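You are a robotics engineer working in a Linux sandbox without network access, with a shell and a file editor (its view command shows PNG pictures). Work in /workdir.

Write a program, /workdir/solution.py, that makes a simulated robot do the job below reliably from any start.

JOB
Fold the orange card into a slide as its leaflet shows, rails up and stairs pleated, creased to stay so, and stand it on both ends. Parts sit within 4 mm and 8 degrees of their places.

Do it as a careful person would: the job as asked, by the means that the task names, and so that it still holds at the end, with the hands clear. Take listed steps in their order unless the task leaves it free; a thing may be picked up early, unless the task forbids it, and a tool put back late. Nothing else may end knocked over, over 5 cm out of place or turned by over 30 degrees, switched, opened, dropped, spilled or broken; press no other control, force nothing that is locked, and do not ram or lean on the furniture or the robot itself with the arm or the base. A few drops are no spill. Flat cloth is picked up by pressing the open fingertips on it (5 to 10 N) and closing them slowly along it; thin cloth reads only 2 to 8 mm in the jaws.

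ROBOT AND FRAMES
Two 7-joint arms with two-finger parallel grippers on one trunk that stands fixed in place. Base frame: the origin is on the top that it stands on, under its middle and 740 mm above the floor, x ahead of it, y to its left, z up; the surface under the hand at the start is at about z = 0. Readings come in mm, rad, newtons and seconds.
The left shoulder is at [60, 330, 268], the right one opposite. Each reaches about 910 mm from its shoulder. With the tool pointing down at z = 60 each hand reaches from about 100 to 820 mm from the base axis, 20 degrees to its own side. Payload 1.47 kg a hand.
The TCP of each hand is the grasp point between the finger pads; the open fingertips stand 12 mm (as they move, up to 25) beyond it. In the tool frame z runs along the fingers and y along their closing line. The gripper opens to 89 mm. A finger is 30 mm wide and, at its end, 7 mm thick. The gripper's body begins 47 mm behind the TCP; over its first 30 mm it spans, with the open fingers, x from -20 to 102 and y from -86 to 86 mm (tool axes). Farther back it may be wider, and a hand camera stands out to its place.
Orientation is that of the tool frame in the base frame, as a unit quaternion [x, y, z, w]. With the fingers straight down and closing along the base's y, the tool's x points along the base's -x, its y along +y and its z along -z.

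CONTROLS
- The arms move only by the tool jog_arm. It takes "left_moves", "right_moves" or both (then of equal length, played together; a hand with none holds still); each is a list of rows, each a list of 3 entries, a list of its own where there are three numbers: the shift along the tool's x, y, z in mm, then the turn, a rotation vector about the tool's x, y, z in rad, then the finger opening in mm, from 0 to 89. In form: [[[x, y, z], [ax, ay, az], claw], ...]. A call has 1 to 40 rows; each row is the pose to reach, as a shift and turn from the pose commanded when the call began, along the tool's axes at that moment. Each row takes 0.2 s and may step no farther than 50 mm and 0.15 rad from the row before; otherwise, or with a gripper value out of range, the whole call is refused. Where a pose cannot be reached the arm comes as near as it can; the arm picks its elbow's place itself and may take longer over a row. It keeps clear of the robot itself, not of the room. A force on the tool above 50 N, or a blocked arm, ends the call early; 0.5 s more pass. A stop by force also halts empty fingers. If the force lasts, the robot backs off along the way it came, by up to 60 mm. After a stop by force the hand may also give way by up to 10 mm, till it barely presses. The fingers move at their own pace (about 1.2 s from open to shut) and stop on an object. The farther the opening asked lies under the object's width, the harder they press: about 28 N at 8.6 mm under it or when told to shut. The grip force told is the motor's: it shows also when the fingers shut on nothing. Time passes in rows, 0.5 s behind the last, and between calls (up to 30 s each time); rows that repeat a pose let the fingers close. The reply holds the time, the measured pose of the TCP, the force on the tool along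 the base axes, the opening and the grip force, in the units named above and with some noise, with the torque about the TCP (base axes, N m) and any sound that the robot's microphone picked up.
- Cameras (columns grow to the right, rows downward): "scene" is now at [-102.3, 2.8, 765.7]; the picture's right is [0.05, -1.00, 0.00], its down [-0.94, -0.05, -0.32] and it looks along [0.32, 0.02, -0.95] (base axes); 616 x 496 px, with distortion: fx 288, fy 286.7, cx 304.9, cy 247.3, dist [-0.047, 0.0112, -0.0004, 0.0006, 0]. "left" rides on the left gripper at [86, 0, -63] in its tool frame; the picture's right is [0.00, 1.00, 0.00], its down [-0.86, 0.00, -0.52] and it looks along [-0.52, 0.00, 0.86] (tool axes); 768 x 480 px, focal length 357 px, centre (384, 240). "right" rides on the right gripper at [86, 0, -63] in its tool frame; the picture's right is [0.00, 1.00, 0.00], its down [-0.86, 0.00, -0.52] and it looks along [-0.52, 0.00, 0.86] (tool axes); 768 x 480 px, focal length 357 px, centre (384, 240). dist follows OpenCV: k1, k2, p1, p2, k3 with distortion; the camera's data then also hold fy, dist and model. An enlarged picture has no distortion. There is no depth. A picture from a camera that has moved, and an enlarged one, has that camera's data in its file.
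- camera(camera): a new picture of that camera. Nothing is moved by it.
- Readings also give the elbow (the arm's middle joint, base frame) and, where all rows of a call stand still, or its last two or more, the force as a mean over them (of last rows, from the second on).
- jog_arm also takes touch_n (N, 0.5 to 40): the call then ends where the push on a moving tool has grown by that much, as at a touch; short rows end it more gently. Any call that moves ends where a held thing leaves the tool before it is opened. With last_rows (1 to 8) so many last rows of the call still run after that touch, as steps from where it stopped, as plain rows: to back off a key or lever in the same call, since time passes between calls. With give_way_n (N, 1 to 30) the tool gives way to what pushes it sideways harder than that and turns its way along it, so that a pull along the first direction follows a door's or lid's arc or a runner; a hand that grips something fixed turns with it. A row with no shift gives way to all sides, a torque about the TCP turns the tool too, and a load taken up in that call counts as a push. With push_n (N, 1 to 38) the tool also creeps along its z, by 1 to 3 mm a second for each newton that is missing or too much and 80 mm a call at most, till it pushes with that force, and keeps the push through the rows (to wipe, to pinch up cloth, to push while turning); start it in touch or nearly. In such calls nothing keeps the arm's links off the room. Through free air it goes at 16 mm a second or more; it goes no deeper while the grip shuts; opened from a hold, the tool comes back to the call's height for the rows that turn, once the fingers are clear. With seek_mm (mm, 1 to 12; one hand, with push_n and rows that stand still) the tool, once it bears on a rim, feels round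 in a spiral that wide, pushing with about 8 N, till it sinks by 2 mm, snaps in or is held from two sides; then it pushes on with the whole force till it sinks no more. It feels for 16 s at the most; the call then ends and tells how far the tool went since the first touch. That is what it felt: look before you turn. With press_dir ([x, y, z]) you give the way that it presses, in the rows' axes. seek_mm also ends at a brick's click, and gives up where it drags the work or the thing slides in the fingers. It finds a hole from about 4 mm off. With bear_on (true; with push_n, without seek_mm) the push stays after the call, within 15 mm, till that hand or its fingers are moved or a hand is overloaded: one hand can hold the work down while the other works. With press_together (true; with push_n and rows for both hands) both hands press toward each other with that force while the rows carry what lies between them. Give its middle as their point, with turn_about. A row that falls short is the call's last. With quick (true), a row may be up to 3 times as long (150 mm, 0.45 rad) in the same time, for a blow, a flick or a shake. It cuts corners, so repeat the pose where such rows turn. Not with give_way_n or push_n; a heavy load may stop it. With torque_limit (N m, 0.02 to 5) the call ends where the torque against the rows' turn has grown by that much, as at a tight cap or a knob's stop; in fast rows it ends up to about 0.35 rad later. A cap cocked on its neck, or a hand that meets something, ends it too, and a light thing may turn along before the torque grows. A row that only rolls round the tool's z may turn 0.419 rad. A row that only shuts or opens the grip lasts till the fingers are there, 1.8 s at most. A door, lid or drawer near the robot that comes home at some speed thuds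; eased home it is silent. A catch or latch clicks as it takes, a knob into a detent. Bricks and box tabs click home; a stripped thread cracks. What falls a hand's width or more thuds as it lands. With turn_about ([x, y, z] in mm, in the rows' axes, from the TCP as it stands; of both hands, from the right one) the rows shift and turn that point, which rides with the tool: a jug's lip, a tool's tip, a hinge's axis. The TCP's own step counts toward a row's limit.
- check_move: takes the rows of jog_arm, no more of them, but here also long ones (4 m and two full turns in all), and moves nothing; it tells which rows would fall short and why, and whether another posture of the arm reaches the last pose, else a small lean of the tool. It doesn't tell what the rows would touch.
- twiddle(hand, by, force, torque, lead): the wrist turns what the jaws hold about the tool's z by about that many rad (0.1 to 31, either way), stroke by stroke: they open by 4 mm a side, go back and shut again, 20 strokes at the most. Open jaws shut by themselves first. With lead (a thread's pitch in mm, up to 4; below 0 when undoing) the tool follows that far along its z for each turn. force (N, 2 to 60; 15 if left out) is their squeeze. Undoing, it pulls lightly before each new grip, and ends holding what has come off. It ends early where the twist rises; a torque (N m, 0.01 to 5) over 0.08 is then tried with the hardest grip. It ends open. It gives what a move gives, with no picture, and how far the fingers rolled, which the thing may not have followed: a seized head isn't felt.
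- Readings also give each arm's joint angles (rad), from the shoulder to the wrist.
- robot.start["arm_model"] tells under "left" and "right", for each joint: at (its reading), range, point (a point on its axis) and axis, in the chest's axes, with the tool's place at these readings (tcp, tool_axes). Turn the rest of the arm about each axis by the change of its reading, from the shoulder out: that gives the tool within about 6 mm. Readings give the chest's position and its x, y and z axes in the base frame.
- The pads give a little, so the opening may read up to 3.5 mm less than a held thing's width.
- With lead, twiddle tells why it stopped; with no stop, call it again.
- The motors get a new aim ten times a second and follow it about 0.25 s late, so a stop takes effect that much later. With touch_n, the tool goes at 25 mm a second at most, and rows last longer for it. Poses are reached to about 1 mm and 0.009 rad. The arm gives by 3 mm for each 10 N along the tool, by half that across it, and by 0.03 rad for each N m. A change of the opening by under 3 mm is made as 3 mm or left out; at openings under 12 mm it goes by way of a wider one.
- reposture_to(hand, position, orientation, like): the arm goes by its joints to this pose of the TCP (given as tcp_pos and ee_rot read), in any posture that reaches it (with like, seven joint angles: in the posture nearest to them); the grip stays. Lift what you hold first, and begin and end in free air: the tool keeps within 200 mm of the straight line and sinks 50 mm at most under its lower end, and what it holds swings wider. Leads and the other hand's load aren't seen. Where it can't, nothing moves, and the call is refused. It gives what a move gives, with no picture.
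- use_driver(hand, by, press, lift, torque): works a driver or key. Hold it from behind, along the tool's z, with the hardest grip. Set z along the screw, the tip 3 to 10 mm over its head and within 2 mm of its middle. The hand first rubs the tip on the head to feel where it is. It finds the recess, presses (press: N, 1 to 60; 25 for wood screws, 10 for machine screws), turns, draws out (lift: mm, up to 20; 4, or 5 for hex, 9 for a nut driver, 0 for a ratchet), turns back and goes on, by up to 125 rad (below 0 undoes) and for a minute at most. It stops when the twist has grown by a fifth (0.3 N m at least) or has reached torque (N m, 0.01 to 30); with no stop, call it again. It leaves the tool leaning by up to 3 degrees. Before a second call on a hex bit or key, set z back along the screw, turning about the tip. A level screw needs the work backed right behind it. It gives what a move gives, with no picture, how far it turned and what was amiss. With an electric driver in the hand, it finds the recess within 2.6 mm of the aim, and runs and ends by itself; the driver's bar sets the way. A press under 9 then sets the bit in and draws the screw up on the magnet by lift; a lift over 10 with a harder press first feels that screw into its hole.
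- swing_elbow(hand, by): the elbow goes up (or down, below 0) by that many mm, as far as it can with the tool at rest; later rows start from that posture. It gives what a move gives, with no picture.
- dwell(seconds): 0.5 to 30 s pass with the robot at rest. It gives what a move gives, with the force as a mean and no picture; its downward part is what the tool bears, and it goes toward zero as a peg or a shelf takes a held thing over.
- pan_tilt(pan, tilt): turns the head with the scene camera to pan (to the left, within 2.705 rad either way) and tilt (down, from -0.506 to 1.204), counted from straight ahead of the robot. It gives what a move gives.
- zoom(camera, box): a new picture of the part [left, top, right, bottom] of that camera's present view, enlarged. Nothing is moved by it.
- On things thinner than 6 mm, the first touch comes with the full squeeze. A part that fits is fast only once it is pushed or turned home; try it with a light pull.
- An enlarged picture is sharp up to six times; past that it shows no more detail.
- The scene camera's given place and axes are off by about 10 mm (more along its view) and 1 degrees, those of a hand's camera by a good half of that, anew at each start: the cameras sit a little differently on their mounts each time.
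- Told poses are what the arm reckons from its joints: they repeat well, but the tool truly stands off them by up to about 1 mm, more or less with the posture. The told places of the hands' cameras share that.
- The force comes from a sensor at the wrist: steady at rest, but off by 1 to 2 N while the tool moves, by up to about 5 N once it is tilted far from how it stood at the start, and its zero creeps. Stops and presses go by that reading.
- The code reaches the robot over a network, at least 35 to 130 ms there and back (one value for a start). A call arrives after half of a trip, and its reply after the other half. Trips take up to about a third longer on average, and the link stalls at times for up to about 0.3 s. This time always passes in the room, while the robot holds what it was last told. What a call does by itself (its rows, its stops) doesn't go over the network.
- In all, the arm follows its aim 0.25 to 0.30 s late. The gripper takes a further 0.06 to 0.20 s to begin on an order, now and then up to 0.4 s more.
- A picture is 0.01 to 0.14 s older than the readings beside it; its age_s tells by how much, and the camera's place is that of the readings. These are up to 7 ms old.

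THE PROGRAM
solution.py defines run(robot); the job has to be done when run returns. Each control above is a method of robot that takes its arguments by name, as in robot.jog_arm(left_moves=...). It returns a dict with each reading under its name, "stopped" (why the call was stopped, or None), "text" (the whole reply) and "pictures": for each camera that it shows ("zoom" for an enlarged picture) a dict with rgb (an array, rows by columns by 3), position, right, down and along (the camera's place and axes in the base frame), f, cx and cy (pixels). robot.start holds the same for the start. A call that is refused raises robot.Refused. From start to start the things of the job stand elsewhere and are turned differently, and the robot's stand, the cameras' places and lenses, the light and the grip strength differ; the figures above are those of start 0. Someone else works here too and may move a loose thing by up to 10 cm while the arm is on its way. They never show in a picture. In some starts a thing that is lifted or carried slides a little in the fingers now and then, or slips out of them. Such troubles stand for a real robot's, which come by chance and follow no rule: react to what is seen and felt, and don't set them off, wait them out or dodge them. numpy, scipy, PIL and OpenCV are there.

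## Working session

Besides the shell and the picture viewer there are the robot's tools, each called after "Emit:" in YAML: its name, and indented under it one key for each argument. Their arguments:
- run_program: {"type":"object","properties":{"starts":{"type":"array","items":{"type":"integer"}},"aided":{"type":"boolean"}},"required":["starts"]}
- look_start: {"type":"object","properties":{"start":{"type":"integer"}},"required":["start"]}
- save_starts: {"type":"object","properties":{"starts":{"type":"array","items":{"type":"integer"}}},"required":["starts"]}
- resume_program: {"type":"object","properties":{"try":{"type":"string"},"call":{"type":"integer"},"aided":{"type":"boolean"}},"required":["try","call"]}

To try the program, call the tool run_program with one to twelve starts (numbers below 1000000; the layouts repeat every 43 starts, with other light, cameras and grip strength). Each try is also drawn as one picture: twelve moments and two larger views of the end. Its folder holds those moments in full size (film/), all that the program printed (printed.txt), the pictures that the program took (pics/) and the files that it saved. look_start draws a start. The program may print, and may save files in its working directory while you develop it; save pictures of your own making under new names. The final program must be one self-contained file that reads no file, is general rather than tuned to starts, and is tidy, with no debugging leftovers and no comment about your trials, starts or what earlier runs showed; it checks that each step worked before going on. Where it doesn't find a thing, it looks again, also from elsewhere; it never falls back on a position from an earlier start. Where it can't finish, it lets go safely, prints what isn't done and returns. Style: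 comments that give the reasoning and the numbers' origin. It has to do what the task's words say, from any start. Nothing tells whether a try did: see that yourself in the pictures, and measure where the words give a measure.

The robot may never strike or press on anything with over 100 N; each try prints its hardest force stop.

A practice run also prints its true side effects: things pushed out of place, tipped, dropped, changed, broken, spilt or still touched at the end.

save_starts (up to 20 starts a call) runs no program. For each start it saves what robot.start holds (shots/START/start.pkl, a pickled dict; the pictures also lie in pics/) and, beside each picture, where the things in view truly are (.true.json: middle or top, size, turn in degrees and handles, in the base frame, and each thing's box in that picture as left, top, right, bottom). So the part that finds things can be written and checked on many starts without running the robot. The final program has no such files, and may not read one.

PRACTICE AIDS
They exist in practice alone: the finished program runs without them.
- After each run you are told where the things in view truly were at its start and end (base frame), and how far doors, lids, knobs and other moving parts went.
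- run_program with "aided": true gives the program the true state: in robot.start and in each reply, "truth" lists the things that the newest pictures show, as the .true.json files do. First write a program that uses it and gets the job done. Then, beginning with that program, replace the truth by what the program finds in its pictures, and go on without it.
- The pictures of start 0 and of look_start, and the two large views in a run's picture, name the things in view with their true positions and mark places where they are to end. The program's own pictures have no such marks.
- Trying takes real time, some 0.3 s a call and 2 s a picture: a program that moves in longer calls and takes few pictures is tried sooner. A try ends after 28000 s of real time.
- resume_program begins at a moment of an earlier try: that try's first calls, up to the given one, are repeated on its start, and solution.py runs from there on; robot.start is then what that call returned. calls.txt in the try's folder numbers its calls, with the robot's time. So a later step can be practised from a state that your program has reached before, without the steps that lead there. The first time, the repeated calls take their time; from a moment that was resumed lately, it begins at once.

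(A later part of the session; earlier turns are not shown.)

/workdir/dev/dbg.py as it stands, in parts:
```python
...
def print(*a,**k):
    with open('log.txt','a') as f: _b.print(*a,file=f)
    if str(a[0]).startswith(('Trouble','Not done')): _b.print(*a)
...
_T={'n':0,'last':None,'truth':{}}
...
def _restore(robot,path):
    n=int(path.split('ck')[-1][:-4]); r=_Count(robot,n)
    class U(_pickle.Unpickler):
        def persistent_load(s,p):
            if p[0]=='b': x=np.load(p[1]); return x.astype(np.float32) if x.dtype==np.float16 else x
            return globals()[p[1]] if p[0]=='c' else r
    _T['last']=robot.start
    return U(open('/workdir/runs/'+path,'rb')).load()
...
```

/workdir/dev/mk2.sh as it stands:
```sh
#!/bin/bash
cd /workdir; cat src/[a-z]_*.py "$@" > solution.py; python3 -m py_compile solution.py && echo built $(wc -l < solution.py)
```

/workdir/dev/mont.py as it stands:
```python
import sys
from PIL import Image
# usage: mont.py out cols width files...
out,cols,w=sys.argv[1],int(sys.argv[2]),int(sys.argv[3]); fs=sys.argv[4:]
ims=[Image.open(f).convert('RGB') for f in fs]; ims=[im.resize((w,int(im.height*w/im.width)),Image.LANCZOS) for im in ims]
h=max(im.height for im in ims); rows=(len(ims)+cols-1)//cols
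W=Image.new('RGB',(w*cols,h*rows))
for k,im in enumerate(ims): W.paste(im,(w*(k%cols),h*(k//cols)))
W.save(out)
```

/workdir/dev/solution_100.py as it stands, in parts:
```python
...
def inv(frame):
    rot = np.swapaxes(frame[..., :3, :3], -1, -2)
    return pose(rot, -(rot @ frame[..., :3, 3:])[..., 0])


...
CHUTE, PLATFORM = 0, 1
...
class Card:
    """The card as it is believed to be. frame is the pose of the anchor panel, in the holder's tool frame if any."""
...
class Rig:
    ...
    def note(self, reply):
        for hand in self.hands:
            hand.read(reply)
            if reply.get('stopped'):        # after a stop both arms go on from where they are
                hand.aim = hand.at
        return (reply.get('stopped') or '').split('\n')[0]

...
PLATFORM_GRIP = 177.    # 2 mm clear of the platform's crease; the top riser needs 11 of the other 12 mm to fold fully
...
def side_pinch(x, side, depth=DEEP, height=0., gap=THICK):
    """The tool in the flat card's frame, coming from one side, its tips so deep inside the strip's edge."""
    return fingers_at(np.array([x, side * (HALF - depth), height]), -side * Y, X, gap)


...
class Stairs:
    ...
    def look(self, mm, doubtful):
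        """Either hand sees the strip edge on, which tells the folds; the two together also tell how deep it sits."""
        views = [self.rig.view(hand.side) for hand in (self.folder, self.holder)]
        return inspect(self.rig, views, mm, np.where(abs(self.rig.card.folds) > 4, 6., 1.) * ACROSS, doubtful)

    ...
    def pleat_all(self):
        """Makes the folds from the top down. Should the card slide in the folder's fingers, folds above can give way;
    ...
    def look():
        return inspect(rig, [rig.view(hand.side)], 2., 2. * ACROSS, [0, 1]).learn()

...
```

Emit:
resume_program:
  try: "086_start133"
  call: 382
  aided: true

```text
start 133: the program ran to its end; ended at 782 s after 2 calls; force stops 0; side effects: card slide platform is still touched; picture: runs/099_start133/film.png
truly, at the start (base frame, mm): orange card slide middle [221.0, 336.0, 1.0], turned 11.0 degrees; slide leaflet middle [274.0, -44.0, 133.0], turned -133.0 degrees
truly, at the end (base frame, mm): orange card slide middle [219.0, 297.0, 478.0], turned 26.0 degrees; orange card slide platform middle [284.0, 330.0, 539.0], turned to -50.4 degrees (shut -42.0, open 0.0); orange card slide top riser middle [305.0, 340.0, 525.0], turned to -86.5 degrees (shut -94.0, open 0.0); orange card slide upper tread middle [318.0, 346.0, 514.0], turned to 97.3 degrees (shut 94.0, open 0.0); orange card slide middle riser middle [335.0, 354.0, 504.0], turned to -77.9 degrees (shut -94.0, open 0.0); orange card slide bottom riser middle [366.0, 369.0, 469.0], turned to -67.3 degrees (shut -94.0, open 0.0); orange card slide lower tread middle [352.0, 363.0, 487.0], turned to 50.4 degrees (shut 94.0, open 0.0); orange card slide far rail middle [203.0, 316.0, 484.0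], turned to 87.9 degrees (shut 92.0, open 0.0); orange card slide near rail middle [224.0, 273.0, 484.0], turned to 88.6 degrees (shut 92.0, open 0.0)
truly, parts that move: orange card slide middle riser turns from -94 (shut) to 0 (open) degrees: -0 at the start, -140 to 1.1 on the way, -77.9 at the end; orange card slide lower tread turns from 94 (shut) to 0 (open) degrees: -0 at the start, -4 to 148.3 on the way, 50.4 at the end; orange card slide upper tread turns from 94 (shut) to 0 (open) degrees: -0 at the start, -9 to 172 on the way, 97.3 at the end; orange card slide bottom riser turns from -94 (shut) to 0 (open) degrees: -0 at the start, -140 to 0.6 on the way, -67.3 at the end; orange card slide top riser turns from -94 (shut) to 0 (open) degrees: -0 at the start, -140 to -0 on the way, -86.5 at the end; orange card slide platform turns from -42 (shut) to 0 (open) degrees: -0 at the start, -86.5 to -0 on the way, -50.4 at the end; orange card slide near rail turns from 92 (shut) to 0 (open) degrees: 0 at the start, 0 to 148.7 on the way, 88.6 at the end; orange card slide far rail turns from 92 (shut) to 0 (open) degrees: 0 at the start, 0 to 147.5 on the way, 87.9 at the end
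FAILED Trouble('the card has left the fingers')
```

```bash
cd /workdir; dev/mk2.sh; cmp solution.py dev/solution_100.py && echo clean; d=$(ls -d runs/* | tail -1); grep -v '^ fit' $d/log.txt | cut -c1-150
```

```text
built 1905
clean
holder right [2.0, 14.0]
Traceback (most recent call last):
  File "solution.py", line 2041, in run
    rig.card.folds[1:6]=[-85.6,95.8,-77.9,54.2,-70.2]; stairs.look(3.,[3,4,5])
  File "solution.py", line 1579, in look
    return inspect(self.rig, views, mm, np.where(abs(self.rig.card.folds) > 4, 6., 1.) * ACROSS, doubtful)
  File "solution.py", line 1351, in inspect
    raise Trouble('the card has left the fingers')
<run_path>.Trouble: the card has left the fingers
```

Emit:
run_program:
  starts: [32,33,34,35,36,37,38,39,40,41,42]

```text
start 32: the program ran to its end; ended at 706 s after 353 calls; force stops 0; side effects: none; picture: runs/100_start32/film.png
truly, at the start (base frame, mm): orange card slide middle [136.0, -28.0, 1.0], turned 104.0 degrees; orange card slide near rail middle [168.0, -19.0, 1.0], turned to 0.0 degrees (shut 92.0, open 0.0); orange card slide platform middle [111.0, 71.0, 1.0], turned to -0.0 degrees (shut -42.0, open 0.0); orange card slide top riser middle [102.0, 106.0, 1.0], turned to -0.0 degrees (shut -94.0, open 0.0)
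truly, at the end (base frame, mm): orange card slide middle [93.0, -142.0, 48.0], turned 42.0 degrees
truly, parts that move: orange card slide near rail turns from 92 (shut) to 0 (open) degrees: 0 at the start, 0 to 146 on the way, 86.9 at the end; orange card slide platform turns from -42 (shut) to 0 (open) degrees: -0 at the start, -86.1 to -0 on the way, -48 at the end; orange card slide top riser turns from -94 (shut) to 0 (open) degrees: -0 at the start, -140 to -0 on the way, -82.4 at the end; orange card slide far rail turns from 92 (shut) to 0 (open) degrees: 0 at the start, -0.9 to 150 on the way, 89.4 at the end; orange card slide upper tread turns from 94 (shut) to 0 (open) degrees: -0 at the start, -2.7 to 154.7 on the way, 89 at the end; orange card slide middle riser turns from -94 (shut) to 0 (open) degrees: -0 at the start, -140 to 1.4 on the way, -83 at the end; orange card slide lower tread turns from 94 (shut) to 0 (open) degrees: -0 at the start, -0.3 to 148.2 on the way, 87.1 at the end; orange card slide bottom riser turns from -94 (shut) to 0 (open) degrees: -0 at the start, -140 to 0.2 on the way, -83.4 at the end
The slide stands on both ends.
The top riser is folded by 84 degrees where the leaflet shows 94.
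The middle riser is folded by 80 degrees where the leaflet shows 94.
The bottom riser is folded by 83 degrees where the leaflet shows 94.

start 33: the program ran to its end; ended at 706 s after 341 calls; force stops 0; side effects: none; picture: runs/100_start33/film.png
truly, at the start (base frame, mm): orange card slide middle [199.0, 91.0, 1.0], turned 100.0 degrees; orange card slide near rail middle [231.0, 97.0, 1.0], turned to 0.0 degrees (shut 92.0, open 0.0); orange card slide far rail middle [167.0, 86.0, 1.0], turned to 0.0 degrees (shut 92.0, open 0.0); orange card slide platform middle [182.0, 192.0, 1.0], turned to -0.0 degrees (shut -42.0, open 0.0); orange card slide top riser middle [176.0, 227.0, 1.0], turned to -0.0 degrees (shut -94.0, open 0.0); orange card slide upper tread middle [171.0, 255.0, 1.0], turned to -0.0 degrees (shut 94.0, open 0.0); orange card slide bottom riser middle [157.0, 337.0, 1.0], turned to -0.0 degrees (shut -94.0, open 0.0); orange card slide lower tread middle [161.0, 310.0, 1.0], turned to -0.0 degrees (shut 94.0, open 0.0); orange card slide middle riser middle [166.0, 282.0, 1.0], turned to -0.0 degrees (shut -94.0, open 0.0)
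truly, at the end (base frame, mm): orange card slide middle [200.0, -15.0, 48.0], turned 68.0 degrees
truly, parts that move: orange card slide near rail turns from 92 (shut) to 0 (open) degrees: 0 at the start, 0 to 147.1 on the way, 87.6 at the end; orange card slide far rail turns from 92 (shut) to 0 (open) degrees: 0 at the start, -1.3 to 148.3 on the way, 88.4 at the end; orange card slide platform turns from -42 (shut) to 0 (open) degrees: -0 at the start, -86.2 to 0.5 on the way, -47.3 at the end; orange card slide top riser turns from -94 (shut) to 0 (open) degrees: -0 at the start, -140 to -0 on the way, -82.6 at the end; orange card slide upper tread turns from 94 (shut) to 0 (open) degrees: -0 at the start, -3.2 to 155.5 on the way, 89.7 at the end; orange card slide bottom riser turns from -94 (shut) to 0 (open) degrees: -0 at the start, -140 to 0.3 on the way, -83.4 at the end; orange card slide lower tread turns from 94 (shut) to 0 (open) degrees: -0 at the start, -0.3 to 147.9 on the way, 87.3 at the end; orange card slide middle riser turns from -94 (shut) to 0 (open) degrees: -0 at the start, -140 to 0.6 on the way, -82.9 at the end
The slide stands on both ends.
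The top riser is folded by 82 degrees where the leaflet shows 94.
The middle riser is folded by 82 degrees where the leaflet shows 94.
The bottom riser is folded by 82 degrees where the leaflet shows 94.

start 34: the program ran to its end; ended at 854 s after 413 calls; force stops 0; side effects: none; picture: runs/100_start34/film.png
truly, at the start (base frame, mm): orange card slide middle [161.0, -4.0, 1.0], turned -88.0 degrees; slide leaflet middle [423.0, -100.0, 133.0], turned -81.0 degrees; orange card slide middle riser middle [167.0, -198.0, 1.0], turned to -0.0 degrees (shut -94.0, open 0.0); orange card slide lower tread middle [168.0, -226.0, 1.0], turned to -0.0 degrees (shut 94.0, open 0.0); orange card slide upper tread middle [167.0, -170.0, 1.0], turned to -0.0 degrees (shut 94.0, open 0.0); orange card slide bottom riser middle [169.0, -254.0, 1.0], turned to -0.0 degrees (shut -94.0, open 0.0); orange card slide top riser middle [166.0, -142.0, 1.0], turned to -0.0 degrees (shut -94.0, open 0.0); orange card slide platform middle [164.0, -106.0, 1.0], turned to -0.0 degrees (shut -42.0, open 0.0); orange card slide far rail middle [193.0, -4.0, 1.0], turned to 0.0 degrees (shut 92.0, open 0.0)
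truly, at the end (base frame, mm): orange card slide middle [201.0, 341.0, 48.0], turned -93.0 degrees; water chute middle [438.0, -667.0, 48.0], turned -90.0 degrees; beaded lane line middle [375.0, -675.0, 23.0], turned -90.0 degrees; wooden parts holder middle [410.0, -675.0, 44.0], turned -90.0 degrees
truly, parts that move: orange card slide middle riser turns from -94 (shut) to 0 (open) degrees: -0 at the start, -140 to 1.9 on the way, -83.3 at the end; orange card slide lower tread turns from 94 (shut) to 0 (open) degrees: -0 at the start, -38.4 to 149.3 on the way, 87.9 at the end; orange card slide upper tread turns from 94 (shut) to 0 (open) degrees: -0 at the start, -4.4 to 151.8 on the way, 87.5 at the end; orange card slide bottom riser turns from -94 (shut) to 0 (open) degrees: -0 at the start, -140 to 1.2 on the way, -83.4 at the end; orange card slide top riser turns from -94 (shut) to 0 (open) degrees: -0 at the start, -139.6 to -0 on the way, -82.7 at the end; orange card slide platform turns from -42 (shut) to 0 (open) degrees: -0 at the start, -86.2 to -0 on the way, -47.5 at the end; orange card slide far rail turns from 92 (shut) to 0 (open) degrees: 0 at the start, -1 to 146.1 on the way, 87 at the end; orange card slide near rail turns from 92 (shut) to 0 (open) degrees: 0 at the start, 0 to 145.8 on the way, 86.8 at the end
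The slide stands on both ends.
The top riser is folded by 82 degrees where the leaflet shows 94.
The middle riser is folded by 83 degrees where the leaflet shows 94.
The bottom riser is folded by 83 degrees where the leaflet shows 94.

start 35: the program ran to its end; ended at 833 s after 432 calls; force stops 0; side effects: none; picture: runs/100_start35/film.png
truly, at the start (base frame, mm): orange card slide middle [106.0, -20.0, 1.0], turned -74.0 degrees; slide leaflet middle [436.0, -151.0, 133.0], turned -88.0 degrees; water chute middle [438.0, -667.0, 48.0], turned -90.0 degrees; orange card slide far rail middle [137.0, -12.0, 1.0], turned to 0.0 degrees (shut 92.0, open 0.0); wooden parts holder middle [410.0, -675.0, 44.0], turned -90.0 degrees; orange card slide bottom riser middle [176.0, -260.0, 1.0], turned to -0.0 degrees (shut -94.0, open 0.0)
truly, at the end (base frame, mm): orange card slide middle [229.0, 240.0, 48.0], turned -43.0 degrees; water chute middle [438.0, -667.0, 48.0], turned -90.0 degrees; beaded lane line middle [375.0, -675.0, 23.0], turned -90.0 degrees; wooden parts holder middle [410.0, -675.0, 44.0], turned -90.0 degrees
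truly, parts that move: orange card slide far rail turns from 92 (shut) to 0 (open) degrees: 0 at the start, -0.1 to 144.9 on the way, 86.3 at the end; orange card slide bottom riser turns from -94 (shut) to 0 (open) degrees: -0 at the start, -140 to 1.4 on the way, -83.4 at the end; orange card slide platform turns from -42 (shut) to 0 (open) degrees: -0 at the start, -86.1 to -0 on the way, -47.4 at the end; orange card slide top riser turns from -94 (shut) to 0 (open) degrees: -0 at the start, -140 to -0 on the way, -82.7 at the end; orange card slide upper tread turns from 94 (shut) to 0 (open) degrees: -0 at the start, -5.2 to 155.5 on the way, 89.3 at the end; orange card slide near rail turns from 92 (shut) to 0 (open) degrees: 0 at the start, 0 to 147.1 on the way, 87.6 at the end; orange card slide middle riser turns from -94 (shut) to 0 (open) degrees: -0 at the start, -140 to 2.2 on the way, -83 at the end; orange card slide lower tread turns from 94 (shut) to 0 (open) degrees: -0 at the start, -0.2 to 148.6 on the way, 87.7 at the end
The slide stands on both ends.
The top riser is folded by 84 degrees where the leaflet shows 94.
The middle riser is folded by 82 degrees where the leaflet shows 94.
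The bottom riser is folded by 83 degrees where the leaflet shows 94.

start 36: the program ran to its end; ended at 691 s after 360 calls; force stops 0; side effects: none; picture: runs/100_start36/film.png
truly, at the start (base frame, mm): orange card slide middle [117.0, 14.0, 1.0], turned -68.0 degrees; slide leaflet middle [434.0, -32.0, 133.0], turned -70.0 degrees; orange card slide bottom riser middle [210.0, -218.0, 1.0], turned to -0.0 degrees (shut -94.0, open 0.0); orange card slide lower tread middle [200.0, -192.0, 1.0], turned to -0.0 degrees (shut 94.0, open 0.0); orange card slide middle riser middle [189.0, -166.0, 1.0], turned to -0.0 degrees (shut -94.0, open 0.0); orange card slide upper tread middle [179.0, -140.0, 1.0], turned to -0.0 degrees (shut 94.0, open 0.0); orange card slide top riser middle [168.0, -114.0, 1.0], turned to -0.0 degrees (shut -94.0, open 0.0); orange card slide platform middle [155.0, -80.0, 1.0], turned to -0.0 degrees (shut -42.0, open 0.0); orange card slide far rail middle [148.0, 26.0, 1.0], turned to 0.0 degrees (shut 92.0, open 0.0)
truly, at the end (base frame, mm): orange card slide middle [187.0, 398.0, 48.0], turned -80.0 degrees; water chute middle [438.0, -667.0, 48.0], turned -90.0 degrees; beaded lane line middle [375.0, -675.0, 23.0], turned -90.0 degrees; wooden parts holder middle [410.0, -675.0, 44.0], turned -90.0 degrees
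truly, parts that move: orange card slide bottom riser turns from -94 (shut) to 0 (open) degrees: -0 at the start, -140 to 0.3 on the way, -83.4 at the end; orange card slide lower tread turns from 94 (shut) to 0 (open) degrees: -0 at the start, -0.2 to 148.1 on the way, 87.2 at the end; orange card slide middle riser turns from -94 (shut) to 0 (open) degrees: -0 at the start, -140 to 0.6 on the way, -83.3 at the end; orange card slide upper tread turns from 94 (shut) to 0 (open) degrees: -0 at the start, -4.1 to 153 on the way, 87.8 at the end; orange card slide top riser turns from -94 (shut) to 0 (open) degrees: -0 at the start, -140 to -0 on the way, -83.1 at the end; orange card slide platform turns from -42 (shut) to 0 (open) degrees: -0 at the start, -86 to -0 on the way, -47.5 at the end; orange card slide far rail turns from 92 (shut) to 0 (open) degrees: 0 at the start, 0 to 147.7 on the way, 88 at the end; orange card slide near rail turns from 92 (shut) to 0 (open) degrees: 0 at the start, -0.4 to 148.8 on the way, 88.7 at the end
The slide stands on both ends.
The top riser is folded by 83 degrees where the leaflet shows 94.
The middle riser is folded by 83 degrees where the leaflet shows 94.
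The lower tread is folded by 86 degrees where the leaflet shows 94.
The bottom riser is folded by 83 degrees where the leaflet shows 94.

start 37: the program ran to its end; ended at 841 s after 409 calls; force stops 0; side effects: none; picture: runs/100_start37/film.png
truly, at the start (base frame, mm): orange card slide middle [162.0, -11.0, 1.0], turned -108.0 degrees; slide leaflet middle [425.0, -216.0, 133.0], turned -110.0 degrees; orange card slide far rail middle [192.0, -22.0, 1.0], turned to 0.0 degrees (shut 92.0, open 0.0); orange card slide platform middle [130.0, -108.0, 1.0], turned to -0.0 degrees (shut -42.0, open 0.0); orange card slide top riser middle [119.0, -142.0, 1.0], turned to -0.0 degrees (shut -94.0, open 0.0); orange card slide upper tread middle [110.0, -169.0, 1.0], turned to -0.0 degrees (shut 94.0, open 0.0); orange card slide middle riser middle [101.0, -196.0, 1.0], turned to -0.0 degrees (shut -94.0, open 0.0); orange card slide lower tread middle [93.0, -222.0, 1.0], turned to -0.0 degrees (shut 94.0, open 0.0); orange card slide near rail middle [131.0, -2.0, 1.0], turned to 0.0 degrees (shut 92.0, open 0.0); orange card slide bottom riser middle [84.0, -249.0, 1.0], turned to -0.0 degrees (shut -94.0, open 0.0)
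truly, at the end (base frame, mm): orange card slide middle [152.0, 156.0, 48.0], turned -30.0 degrees; water chute middle [438.0, -667.0, 48.0], turned -90.0 degrees; beaded lane line middle [375.0, -675.0, 23.0], turned -90.0 degrees; wooden parts holder middle [410.0, -675.0, 44.0], turned -90.0 degrees
truly, parts that move: orange card slide far rail turns from 92 (shut) to 0 (open) degrees: 0 at the start, 0 to 145.3 on the way, 86.5 at the end; orange card slide platform turns from -42 (shut) to 0 (open) degrees: -0 at the start, -85.8 to 0.3 on the way, -47.4 at the end; orange card slide top riser turns from -94 (shut) to 0 (open) degrees: -0 at the start, -140 to -0 on the way, -82.8 at the end; orange card slide upper tread turns from 94 (shut) to 0 (open) degrees: -0 at the start, -5.3 to 150.7 on the way, 86.7 at the end; orange card slide middle riser turns from -94 (shut) to 0 (open) degrees: -0 at the start, -140 to 2.2 on the way, -83 at the end; orange card slide lower tread turns from 94 (shut) to 0 (open) degrees: -0 at the start, -0.1 to 154.1 on the way, 91 at the end; orange card slide near rail turns from 92 (shut) to 0 (open) degrees: 0 at the start, 0 to 146.5 on the way, 87.3 at the end; orange card slide bottom riser turns from -94 (shut) to 0 (open) degrees: -0 at the start, -140 to 1.6 on the way, -83.4 at the end
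The slide stands on both ends.
The top riser is folded by 82 degrees where the leaflet shows 94.
The middle riser is folded by 82 degrees where the leaflet shows 94.
The bottom riser is folded by 83 degrees where the leaflet shows 94.

start 38: the simulator could not run this start; take another

start 39: the program ran to its end; ended at 793 s after 361 calls; force stops 0; side effects: none; picture: runs/100_start39/film.png
truly, at the start (base frame, mm): orange card slide middle [157.0, -25.0, 1.0], turned -96.0 degrees; slide leaflet middle [396.0, -142.0, 133.0], turned -90.0 degrees; orange card slide lower tread middle [134.0, -246.0, 1.0], turned to -0.0 degrees (shut 94.0, open 0.0); orange card slide bottom riser middle [131.0, -274.0, 1.0], turned to -0.0 degrees (shut -94.0, open 0.0); orange card slide middle riser middle [136.0, -218.0, 1.0], turned to -0.0 degrees (shut -94.0, open 0.0); orange card slide upper tread middle [139.0, -190.0, 1.0], turned to -0.0 degrees (shut 94.0, open 0.0); orange card slide top riser middle [142.0, -162.0, 1.0], turned to -0.0 degrees (shut -94.0, open 0.0); orange card slide platform middle [146.0, -127.0, 1.0], turned to -0.0 degrees (shut -42.0, open 0.0)
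truly, at the end (base frame, mm): orange card slide middle [245.0, 290.0, 48.0], turned -84.0 degrees; water chute middle [438.0, -667.0, 48.0], turned -90.0 degrees; beaded lane line middle [375.0, -675.0, 23.0], turned -90.0 degrees; wooden parts holder middle [410.0, -675.0, 44.0], turned -90.0 degrees
truly, parts that move: orange card slide lower tread turns from 94 (shut) to 0 (open) degrees: -0 at the start, -26 to 151.8 on the way, 89.5 at the end; orange card slide bottom riser turns from -94 (shut) to 0 (open) degrees: -0 at the start, -140 to 1 on the way, -83.4 at the end; orange card slide middle riser turns from -94 (shut) to 0 (open) degrees: -0 at the start, -140 to 2.2 on the way, -83.3 at the end; orange card slide upper tread turns from 94 (shut) to 0 (open) degrees: -0 at the start, -3.2 to 153.6 on the way, 89 at the end; orange card slide top riser turns from -94 (shut) to 0 (open) degrees: -0 at the start, -140 to -0 on the way, -83.1 at the end; orange card slide platform turns from -42 (shut) to 0 (open) degrees: -0 at the start, -86 to -0 on the way, -48.4 at the end; orange card slide far rail turns from 92 (shut) to 0 (open) degrees: 0 at the start, 0 to 146.9 on the way, 87.5 at the end; orange card slide near rail turns from 92 (shut) to 0 (open) degrees: 0 at the start, -0.2 to 148.5 on the way, 88.5 at the end
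The slide stands on both ends.
The top riser is folded by 83 degrees where the leaflet shows 94.
The middle riser is folded by 82 degrees where the leaflet shows 94.
The bottom riser is folded by 83 degrees where the leaflet shows 94.

start 40: the program ran to its end; ended at 758 s after 357 calls; force stops 0; side effects: none; picture: runs/100_start40/film.png
truly, at the start (base frame, mm): orange card slide middle [98.0, 16.0, 1.0], turned -94.0 degrees; slide leaflet middle [357.0, -11.0, 133.0], turned -98.0 degrees; orange card slide far rail middle [131.0, 12.0, 1.0], turned to 0.0 degrees (shut 92.0, open 0.0); orange card slide platform middle [91.0, -86.0, 1.0], turned to -0.0 degrees (shut -42.0, open 0.0); orange card slide top riser middle [88.0, -122.0, 1.0], turned to -0.0 degrees (shut -94.0, open 0.0); orange card slide upper tread middle [86.0, -150.0, 1.0], turned to -0.0 degrees (shut 94.0, open 0.0)
truly, at the end (base frame, mm): orange card slide middle [281.0, 410.0, 45.0], turned -73.0 degrees; water chute middle [438.0, -667.0, 48.0], turned -90.0 degrees; orange card slide far rail middle [303.0, 421.0, 53.0], turned to 83.5 degrees (shut 92.0, open 0.0); beaded lane line middle [375.0, -675.0, 23.0], turned -90.0 degrees; wooden parts holder middle [410.0, -675.0, 44.0], turned -90.0 degrees; orange card slide platform middle [307.0, 325.0, 86.0], turned to -43.2 degrees (shut -42.0, open 0.0)
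truly, parts that move: orange card slide far rail turns from 92 (shut) to 0 (open) degrees: 0 at the start, -0.3 to 143.5 on the way, 83.5 at the end; orange card slide platform turns from -42 (shut) to 0 (open) degrees: -0 at the start, -85.7 to -0 on the way, -43.2 at the end; orange card slide top riser turns from -94 (shut) to 0 (open) degrees: -0 at the start, -140 to 0.1 on the way, -80.7 at the end; orange card slide upper tread turns from 94 (shut) to 0 (open) degrees: -0 at the start, -2.6 to 151.9 on the way, 86.9 at the end; orange card slide near rail turns from 92 (shut) to 0 (open) degrees: 0 at the start, -0.1 to 146.9 on the way, 87.5 at the end; orange card slide middle riser turns from -94 (shut) to 0 (open) degrees: -0 at the start, -140 to 0.3 on the way, -82.4 at the end; orange card slide lower tread turns from 94 (shut) to 0 (open) degrees: -0 at the start, -0.3 to 153 on the way, 90.3 at the end; orange card slide bottom riser turns from -94 (shut) to 0 (open) degrees: -0 at the start, -140 to 0.2 on the way, -83.3 at the end
The slide stands on both ends.
The top riser is folded by 81 degrees where the leaflet shows 94.
The middle riser is folded by 83 degrees where the leaflet shows 94.
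The bottom riser is folded by 83 degrees where the leaflet shows 94.

start 41: the program ran to its end; ended at 710 s after 353 calls; force stops 0; side effects: none; picture: runs/100_start41/film.png
truly, at the start (base frame, mm): orange card slide middle [113.0, -20.0, 1.0], turned -76.0 degrees; slide leaflet middle [431.0, -123.0, 133.0], turned -78.0 degrees; orange card slide bottom riser middle [174.0, -263.0, 1.0], turned to -0.0 degrees (shut -94.0, open 0.0); orange card slide lower tread middle [167.0, -236.0, 1.0], turned to -0.0 degrees (shut 94.0, open 0.0); orange card slide far rail middle [145.0, -13.0, 1.0], turned to 0.0 degrees (shut 92.0, open 0.0); orange card slide middle riser middle [160.0, -209.0, 1.0], turned to -0.0 degrees (shut -94.0, open 0.0); orange card slide upper tread middle [153.0, -181.0, 1.0], turned to -0.0 degrees (shut 94.0, open 0.0); orange card slide top riser middle [147.0, -154.0, 1.0], turned to -0.0 degrees (shut -94.0, open 0.0); orange card slide platform middle [138.0, -119.0, 1.0], turned to -0.0 degrees (shut -42.0, open 0.0)
truly, at the end (base frame, mm): orange card slide middle [250.0, 299.0, 48.0], turned -83.0 degrees; water chute middle [438.0, -717.0, 48.0], turned -90.0 degrees
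truly, parts that move: orange card slide bottom riser turns from -94 (shut) to 0 (open) degrees: -0 at the start, -140 to 0.3 on the way, -83.4 at the end; orange card slide lower tread turns from 94 (shut) to 0 (open) degrees: -0 at the start, -0.2 to 150.1 on the way, 88.1 at the end; orange card slide far rail turns from 92 (shut) to 0 (open) degrees: 0 at the start, -0.5 to 148.9 on the way, 88.7 at the end; orange card slide middle riser turns from -94 (shut) to 0 (open) degrees: -0 at the start, -140 to 0.7 on the way, -83 at the end; orange card slide upper tread turns from 94 (shut) to 0 (open) degrees: -0 at the start, -3.3 to 154.6 on the way, 88.8 at the end; orange card slide top riser turns from -94 (shut) to 0 (open) degrees: -0 at the start, -140 to -0 on the way, -82.7 at the end; orange card slide platform turns from -42 (shut) to 0 (open) degrees: -0 at the start, -85.8 to -0 on the way, -47.5 at the end; orange card slide near rail turns from 92 (shut) to 0 (open) degrees: 0 at the start, -0.4 to 149 on the way, 88.8 at the end
The slide stands on both ends.
The top riser is folded by 82 degrees where the leaflet shows 94.
The middle riser is folded by 83 degrees where the leaflet shows 94.
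The bottom riser is folded by 82 degrees where the leaflet shows 94.

start 42: the program ran to its end; ended at 752 s after 354 calls; force stops 0; side effects: none; picture: runs/100_start42/film.png
truly, at the start (base frame, mm): orange card slide middle [103.0, 1.0, 1.0], turned 76.0 degrees; slide leaflet middle [425.0, -36.0, 133.0], turned -83.0 degrees; orange card slide middle riser middle [150.0, 189.0, 1.0], turned to -0.0 degrees (shut -94.0, open 0.0); orange card slide lower tread middle [156.0, 217.0, 1.0], turned to -0.0 degrees (shut 94.0, open 0.0); orange card slide upper tread middle [143.0, 162.0, 1.0], turned to -0.0 degrees (shut 94.0, open 0.0); orange card slide bottom riser middle [163.0, 244.0, 1.0], turned to -0.0 degrees (shut -94.0, open 0.0); orange card slide top riser middle [136.0, 135.0, 1.0], turned to -0.0 degrees (shut -94.0, open 0.0); orange card slide platform middle [128.0, 100.0, 1.0], turned to -0.0 degrees (shut -42.0, open 0.0); orange card slide near rail middle [135.0, -6.0, 1.0], turned to 0.0 degrees (shut 92.0, open 0.0)
truly, at the end (base frame, mm): orange card slide middle [-4.0, -591.0, 48.0], turned -99.0 degrees; water chute middle [388.0, -667.0, 48.0], turned -90.0 degrees; wooden parts holder middle [360.0, -675.0, 44.0], turned -90.0 degrees
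truly, parts that move: orange card slide middle riser turns from -94 (shut) to 0 (open) degrees: -0 at the start, -140 to 1.7 on the way, -82.9 at the end; orange card slide lower tread turns from 94 (shut) to 0 (open) degrees: -0 at the start, -0.2 to 148 on the way, 87.2 at the end; orange card slide upper tread turns from 94 (shut) to 0 (open) degrees: -0 at the start, -3.2 to 153.4 on the way, 87.7 at the end; orange card slide bottom riser turns from -94 (shut) to 0 (open) degrees: -0 at the start, -140 to 0.5 on the way, -83.4 at the end; orange card slide top riser turns from -94 (shut) to 0 (open) degrees: -0 at the start, -140 to 0.4 on the way, -82.4 at the end; orange card slide platform turns from -42 (shut) to 0 (open) degrees: -0 at the start, -85.9 to -0 on the way, -47.9 at the end; orange card slide near rail turns from 92 (shut) to 0 (open) degrees: 0 at the start, 0 to 148.9 on the way, 88.8 at the end; orange card slide far rail turns from 92 (shut) to 0 (open) degrees: 0 at the start, -1.6 to 147.3 on the way, 87.7 at the end
The slide stands on both ends.
The top riser is folded by 82 degrees where the leaflet shows 94.
The middle riser is folded by 85 degrees where the leaflet shows 94.
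The bottom riser is folded by 84 degrees where the leaflet shows 94.
```

```bash
cd /workdir
cat > dev/r10.py <<'E'
@_guard
def run(robot):
    stairs=_restore(robot,'085_start133/ck324.pkl')[0]; rig=stairs.rig; _T['rig']=rig
    rig.note(robot.start)
    stairs.holder,stairs.folder=sorted(rig.hands,key=lambda h:h.opening); stairs.side=-stairs.holder.sign
    for h in rig.hands: h.aim=h.at
    stairs.holder.gap,stairs.folder.gap=0.,14.
    rig.card=Card(inv(side_pinch(PLATFORM_GRIP,stairs.holder.sign)),[-50.4,-85.6,95.8,-77.9,54.2,-70.2,86.7,85.9],PLATFORM,stairs.holder)
    stairs.look(3.,[3,4,5])
    stairs.pleat_all()
    print('END',rig.card.folds)
E
dev/mk2.sh dev/dbg.py dev/r10.py
```

```text
built 2045
```

Emit:
resume_program:
  try: "086_start133"
  call: 382
  aided: true

```text
start 133: the program ran to its end; ended at 869 s after 32 calls; force stops 0; side effects: card slide platform is still touched; picture: runs/101_start133/film.png
truly, at the start (base frame, mm): orange card slide middle [221.0, 336.0, 1.0], turned 11.0 degrees; slide leaflet middle [274.0, -44.0, 133.0], turned -133.0 degrees
truly, at the end (base frame, mm): orange card slide middle [219.0, 297.0, 478.0], turned 26.0 degrees; orange card slide platform middle [284.0, 330.0, 539.0], turned to -50.3 degrees (shut -42.0, open 0.0); orange card slide top riser middle [305.0, 340.0, 525.0], turned to -86.4 degrees (shut -94.0, open 0.0); orange card slide upper tread middle [318.0, 346.0, 514.0], turned to 97.5 degrees (shut 94.0, open 0.0); orange card slide middle riser middle [334.0, 354.0, 503.0], turned to -84.7 degrees (shut -94.0, open 0.0); orange card slide bottom riser middle [366.0, 369.0, 481.0], turned to -83.2 degrees (shut -94.0, open 0.0); orange card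 slide lower tread middle [350.0, 361.0, 492.0], turned to 82.4 degrees (shut 94.0, open 0.0); orange card slide far rail middle [203.0, 317.0, 484.0], turned to 87.9 degrees (shut 92.0, open 0.0); orange card slide near rail middle [224.0, 273.0, 484.0], turned to 88.6 degrees (shut 92.0, open 0.0)
truly, parts that move: orange card slide platform turns from -42 (shut) to 0 (open) degrees: -50.4 at the start, -50.4 to -50.3 on the way, -50.3 at the end; orange card slide top riser turns from -94 (shut) to 0 (open) degrees: -86.5 at the start, -140 to -85.6 on the way, -86.4 at the end; orange card slide upper tread turns from 94 (shut) to 0 (open) degrees: 97.3 at the start, 82 to 140.8 on the way, 97.5 at the end; orange card slide middle riser turns from -94 (shut) to 0 (open) degrees: -77.9 at the start, -140 to -70.7 on the way, -84.7 at the end; orange card slide bottom riser turns from -94 (shut) to 0 (open) degrees: -67.3 at the start, -137.8 to -67.3 on the way, -83.2 at the end; orange card slide lower tread turns from 94 (shut) to 0 (open) degrees: 50.4 at the start, -0.3 to 144.3 on the way, 82.4 at the end; orange card slide far rail turns from 92 (shut) to 0 (open) degrees: 87.9 at the start, 87.9 to 87.9 on the way, 87.9 at the end; orange card slide near rail turns from 92 (shut) to 0 (open) degrees: 88.6 at the start, 88.6 to 88.6 on the way, 88.6 at the end
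```

```bash
cd /workdir; dev/mk2.sh; cmp solution.py dev/solution_100.py && cmp solution.py runs/100_start40/solution.py && echo "clean build restored"; d=$(ls -d runs/* | tail -1); grep -v '^ fit' $d/log.txt | cut -c1-150; for s in 34 39 40; do echo; echo $s; awk '$4=="dwell"{printf "%s:%s ",$1,$2}' runs/100_start$s/calls.txt; done; python3 dev/mont.py /tmp/end.png 5 380 $(for s in 32 33 34 35 36 37 39 40 41 42; do ls runs/100_start$s/pics/*[tf]*.png | grep -v scene | tail -1; done)
```

```text
built 1905
clean build restored
     folds [-50.6 -86.2  97.  -76.6  49.6 -67.2  86.7  85.9] true [-50.4, -86.5, 97.3, -77.9, 50.4, -67.3, 87.9, 88.6]
> pleat [np.int64(3)] t781 call 326
     folds [-50.7 -85.5  90.3 -81.2  20.9 -67.5  86.7  85.9] true [-50.3, -85.7, 90.8, -82.9, 21.9, -67.4, 87.9, 88.6]
> pleat [np.int64(3), np.float64(4.6512681013282045)] t810 call 336
     folds [-50.7 -85.2  87.2 -82.7  20.7 -67.4  86.7  85.9] true [-50.3, -85.7, 87.7, -83.9, 21.6, -67.4, 87.9, 88.6]
> pleat [np.int64(5)] t838 call 346
     folds [-50.8 -85.8  97.2 -84.   81.9 -82.   86.7  85.9] true [-50.3, -86.4, 97.5, -84.7, 82.4, -83.2, 87.9, 88.6]
END [-50.8 -85.8  97.2 -84.   81.9 -82.   86.7  85.9]

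34
92:150.1 127:202.9 141:221.7 201:324.7 213:362.1 233:404.8 245:442.1 261:487.3 286:538.4 296:569.5 306:596.7 316:626.6 327:659.7 338:693.2 348:727.4 359:761.3 370:794.8 
39
94:153.8 153:262.7 165:300.3 185:344.2 197:381.8 213:427.6 238:478.0 248:508.7 258:535.7 268:565.8 279:599.7 290:633.6 301:674.7 311:704.5 322:738.6 
40
95:150.0 114:192.7 173:300.8 185:339.1 205:383.6 217:422.2 233:469.4 259:522.4 269:553.5 279:584.1 290:618.4 300:648.1 311:682.9 
```

View /tmp/end.png

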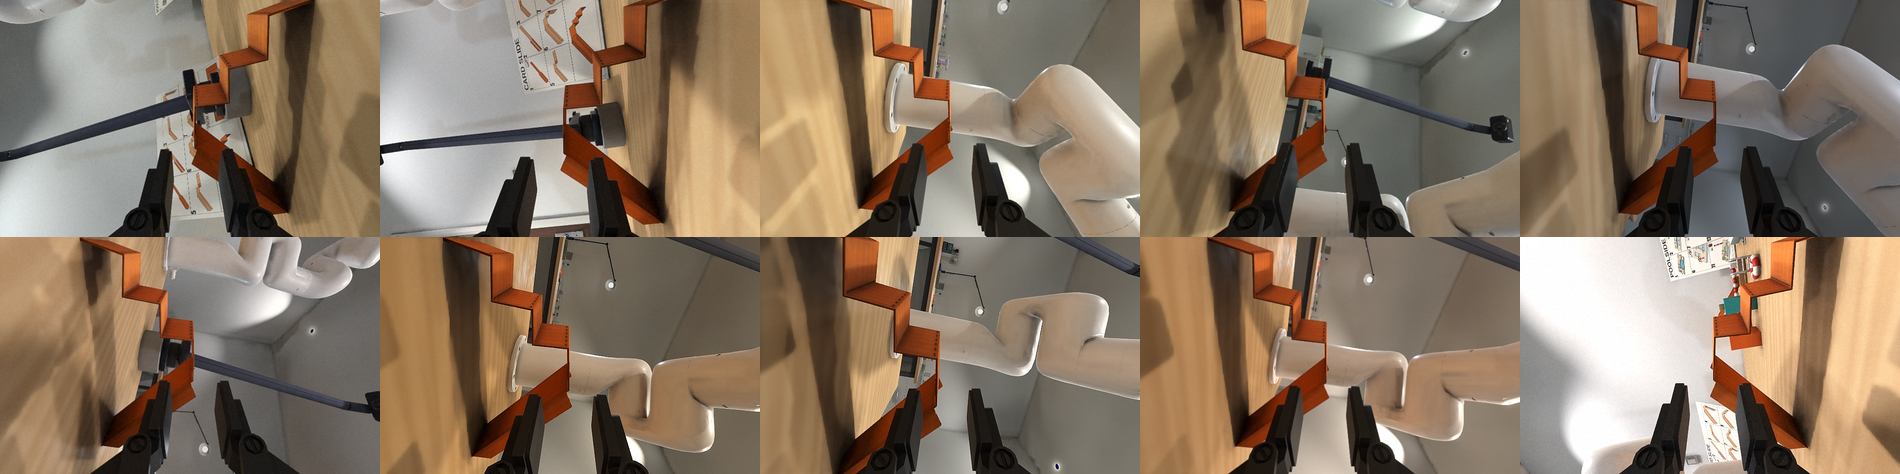

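View /workdir/runs/100_start40/film.png

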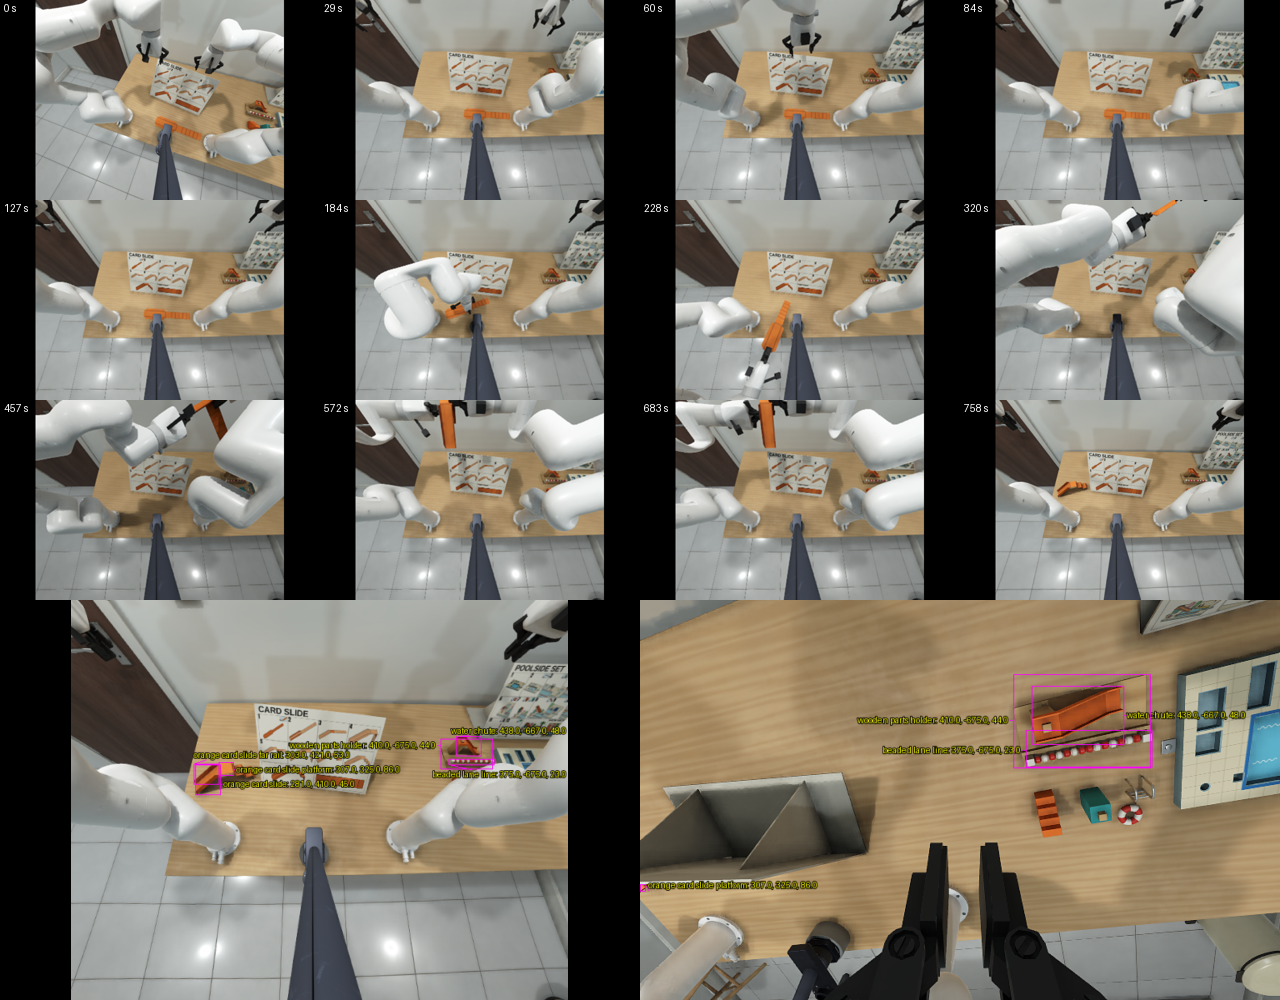

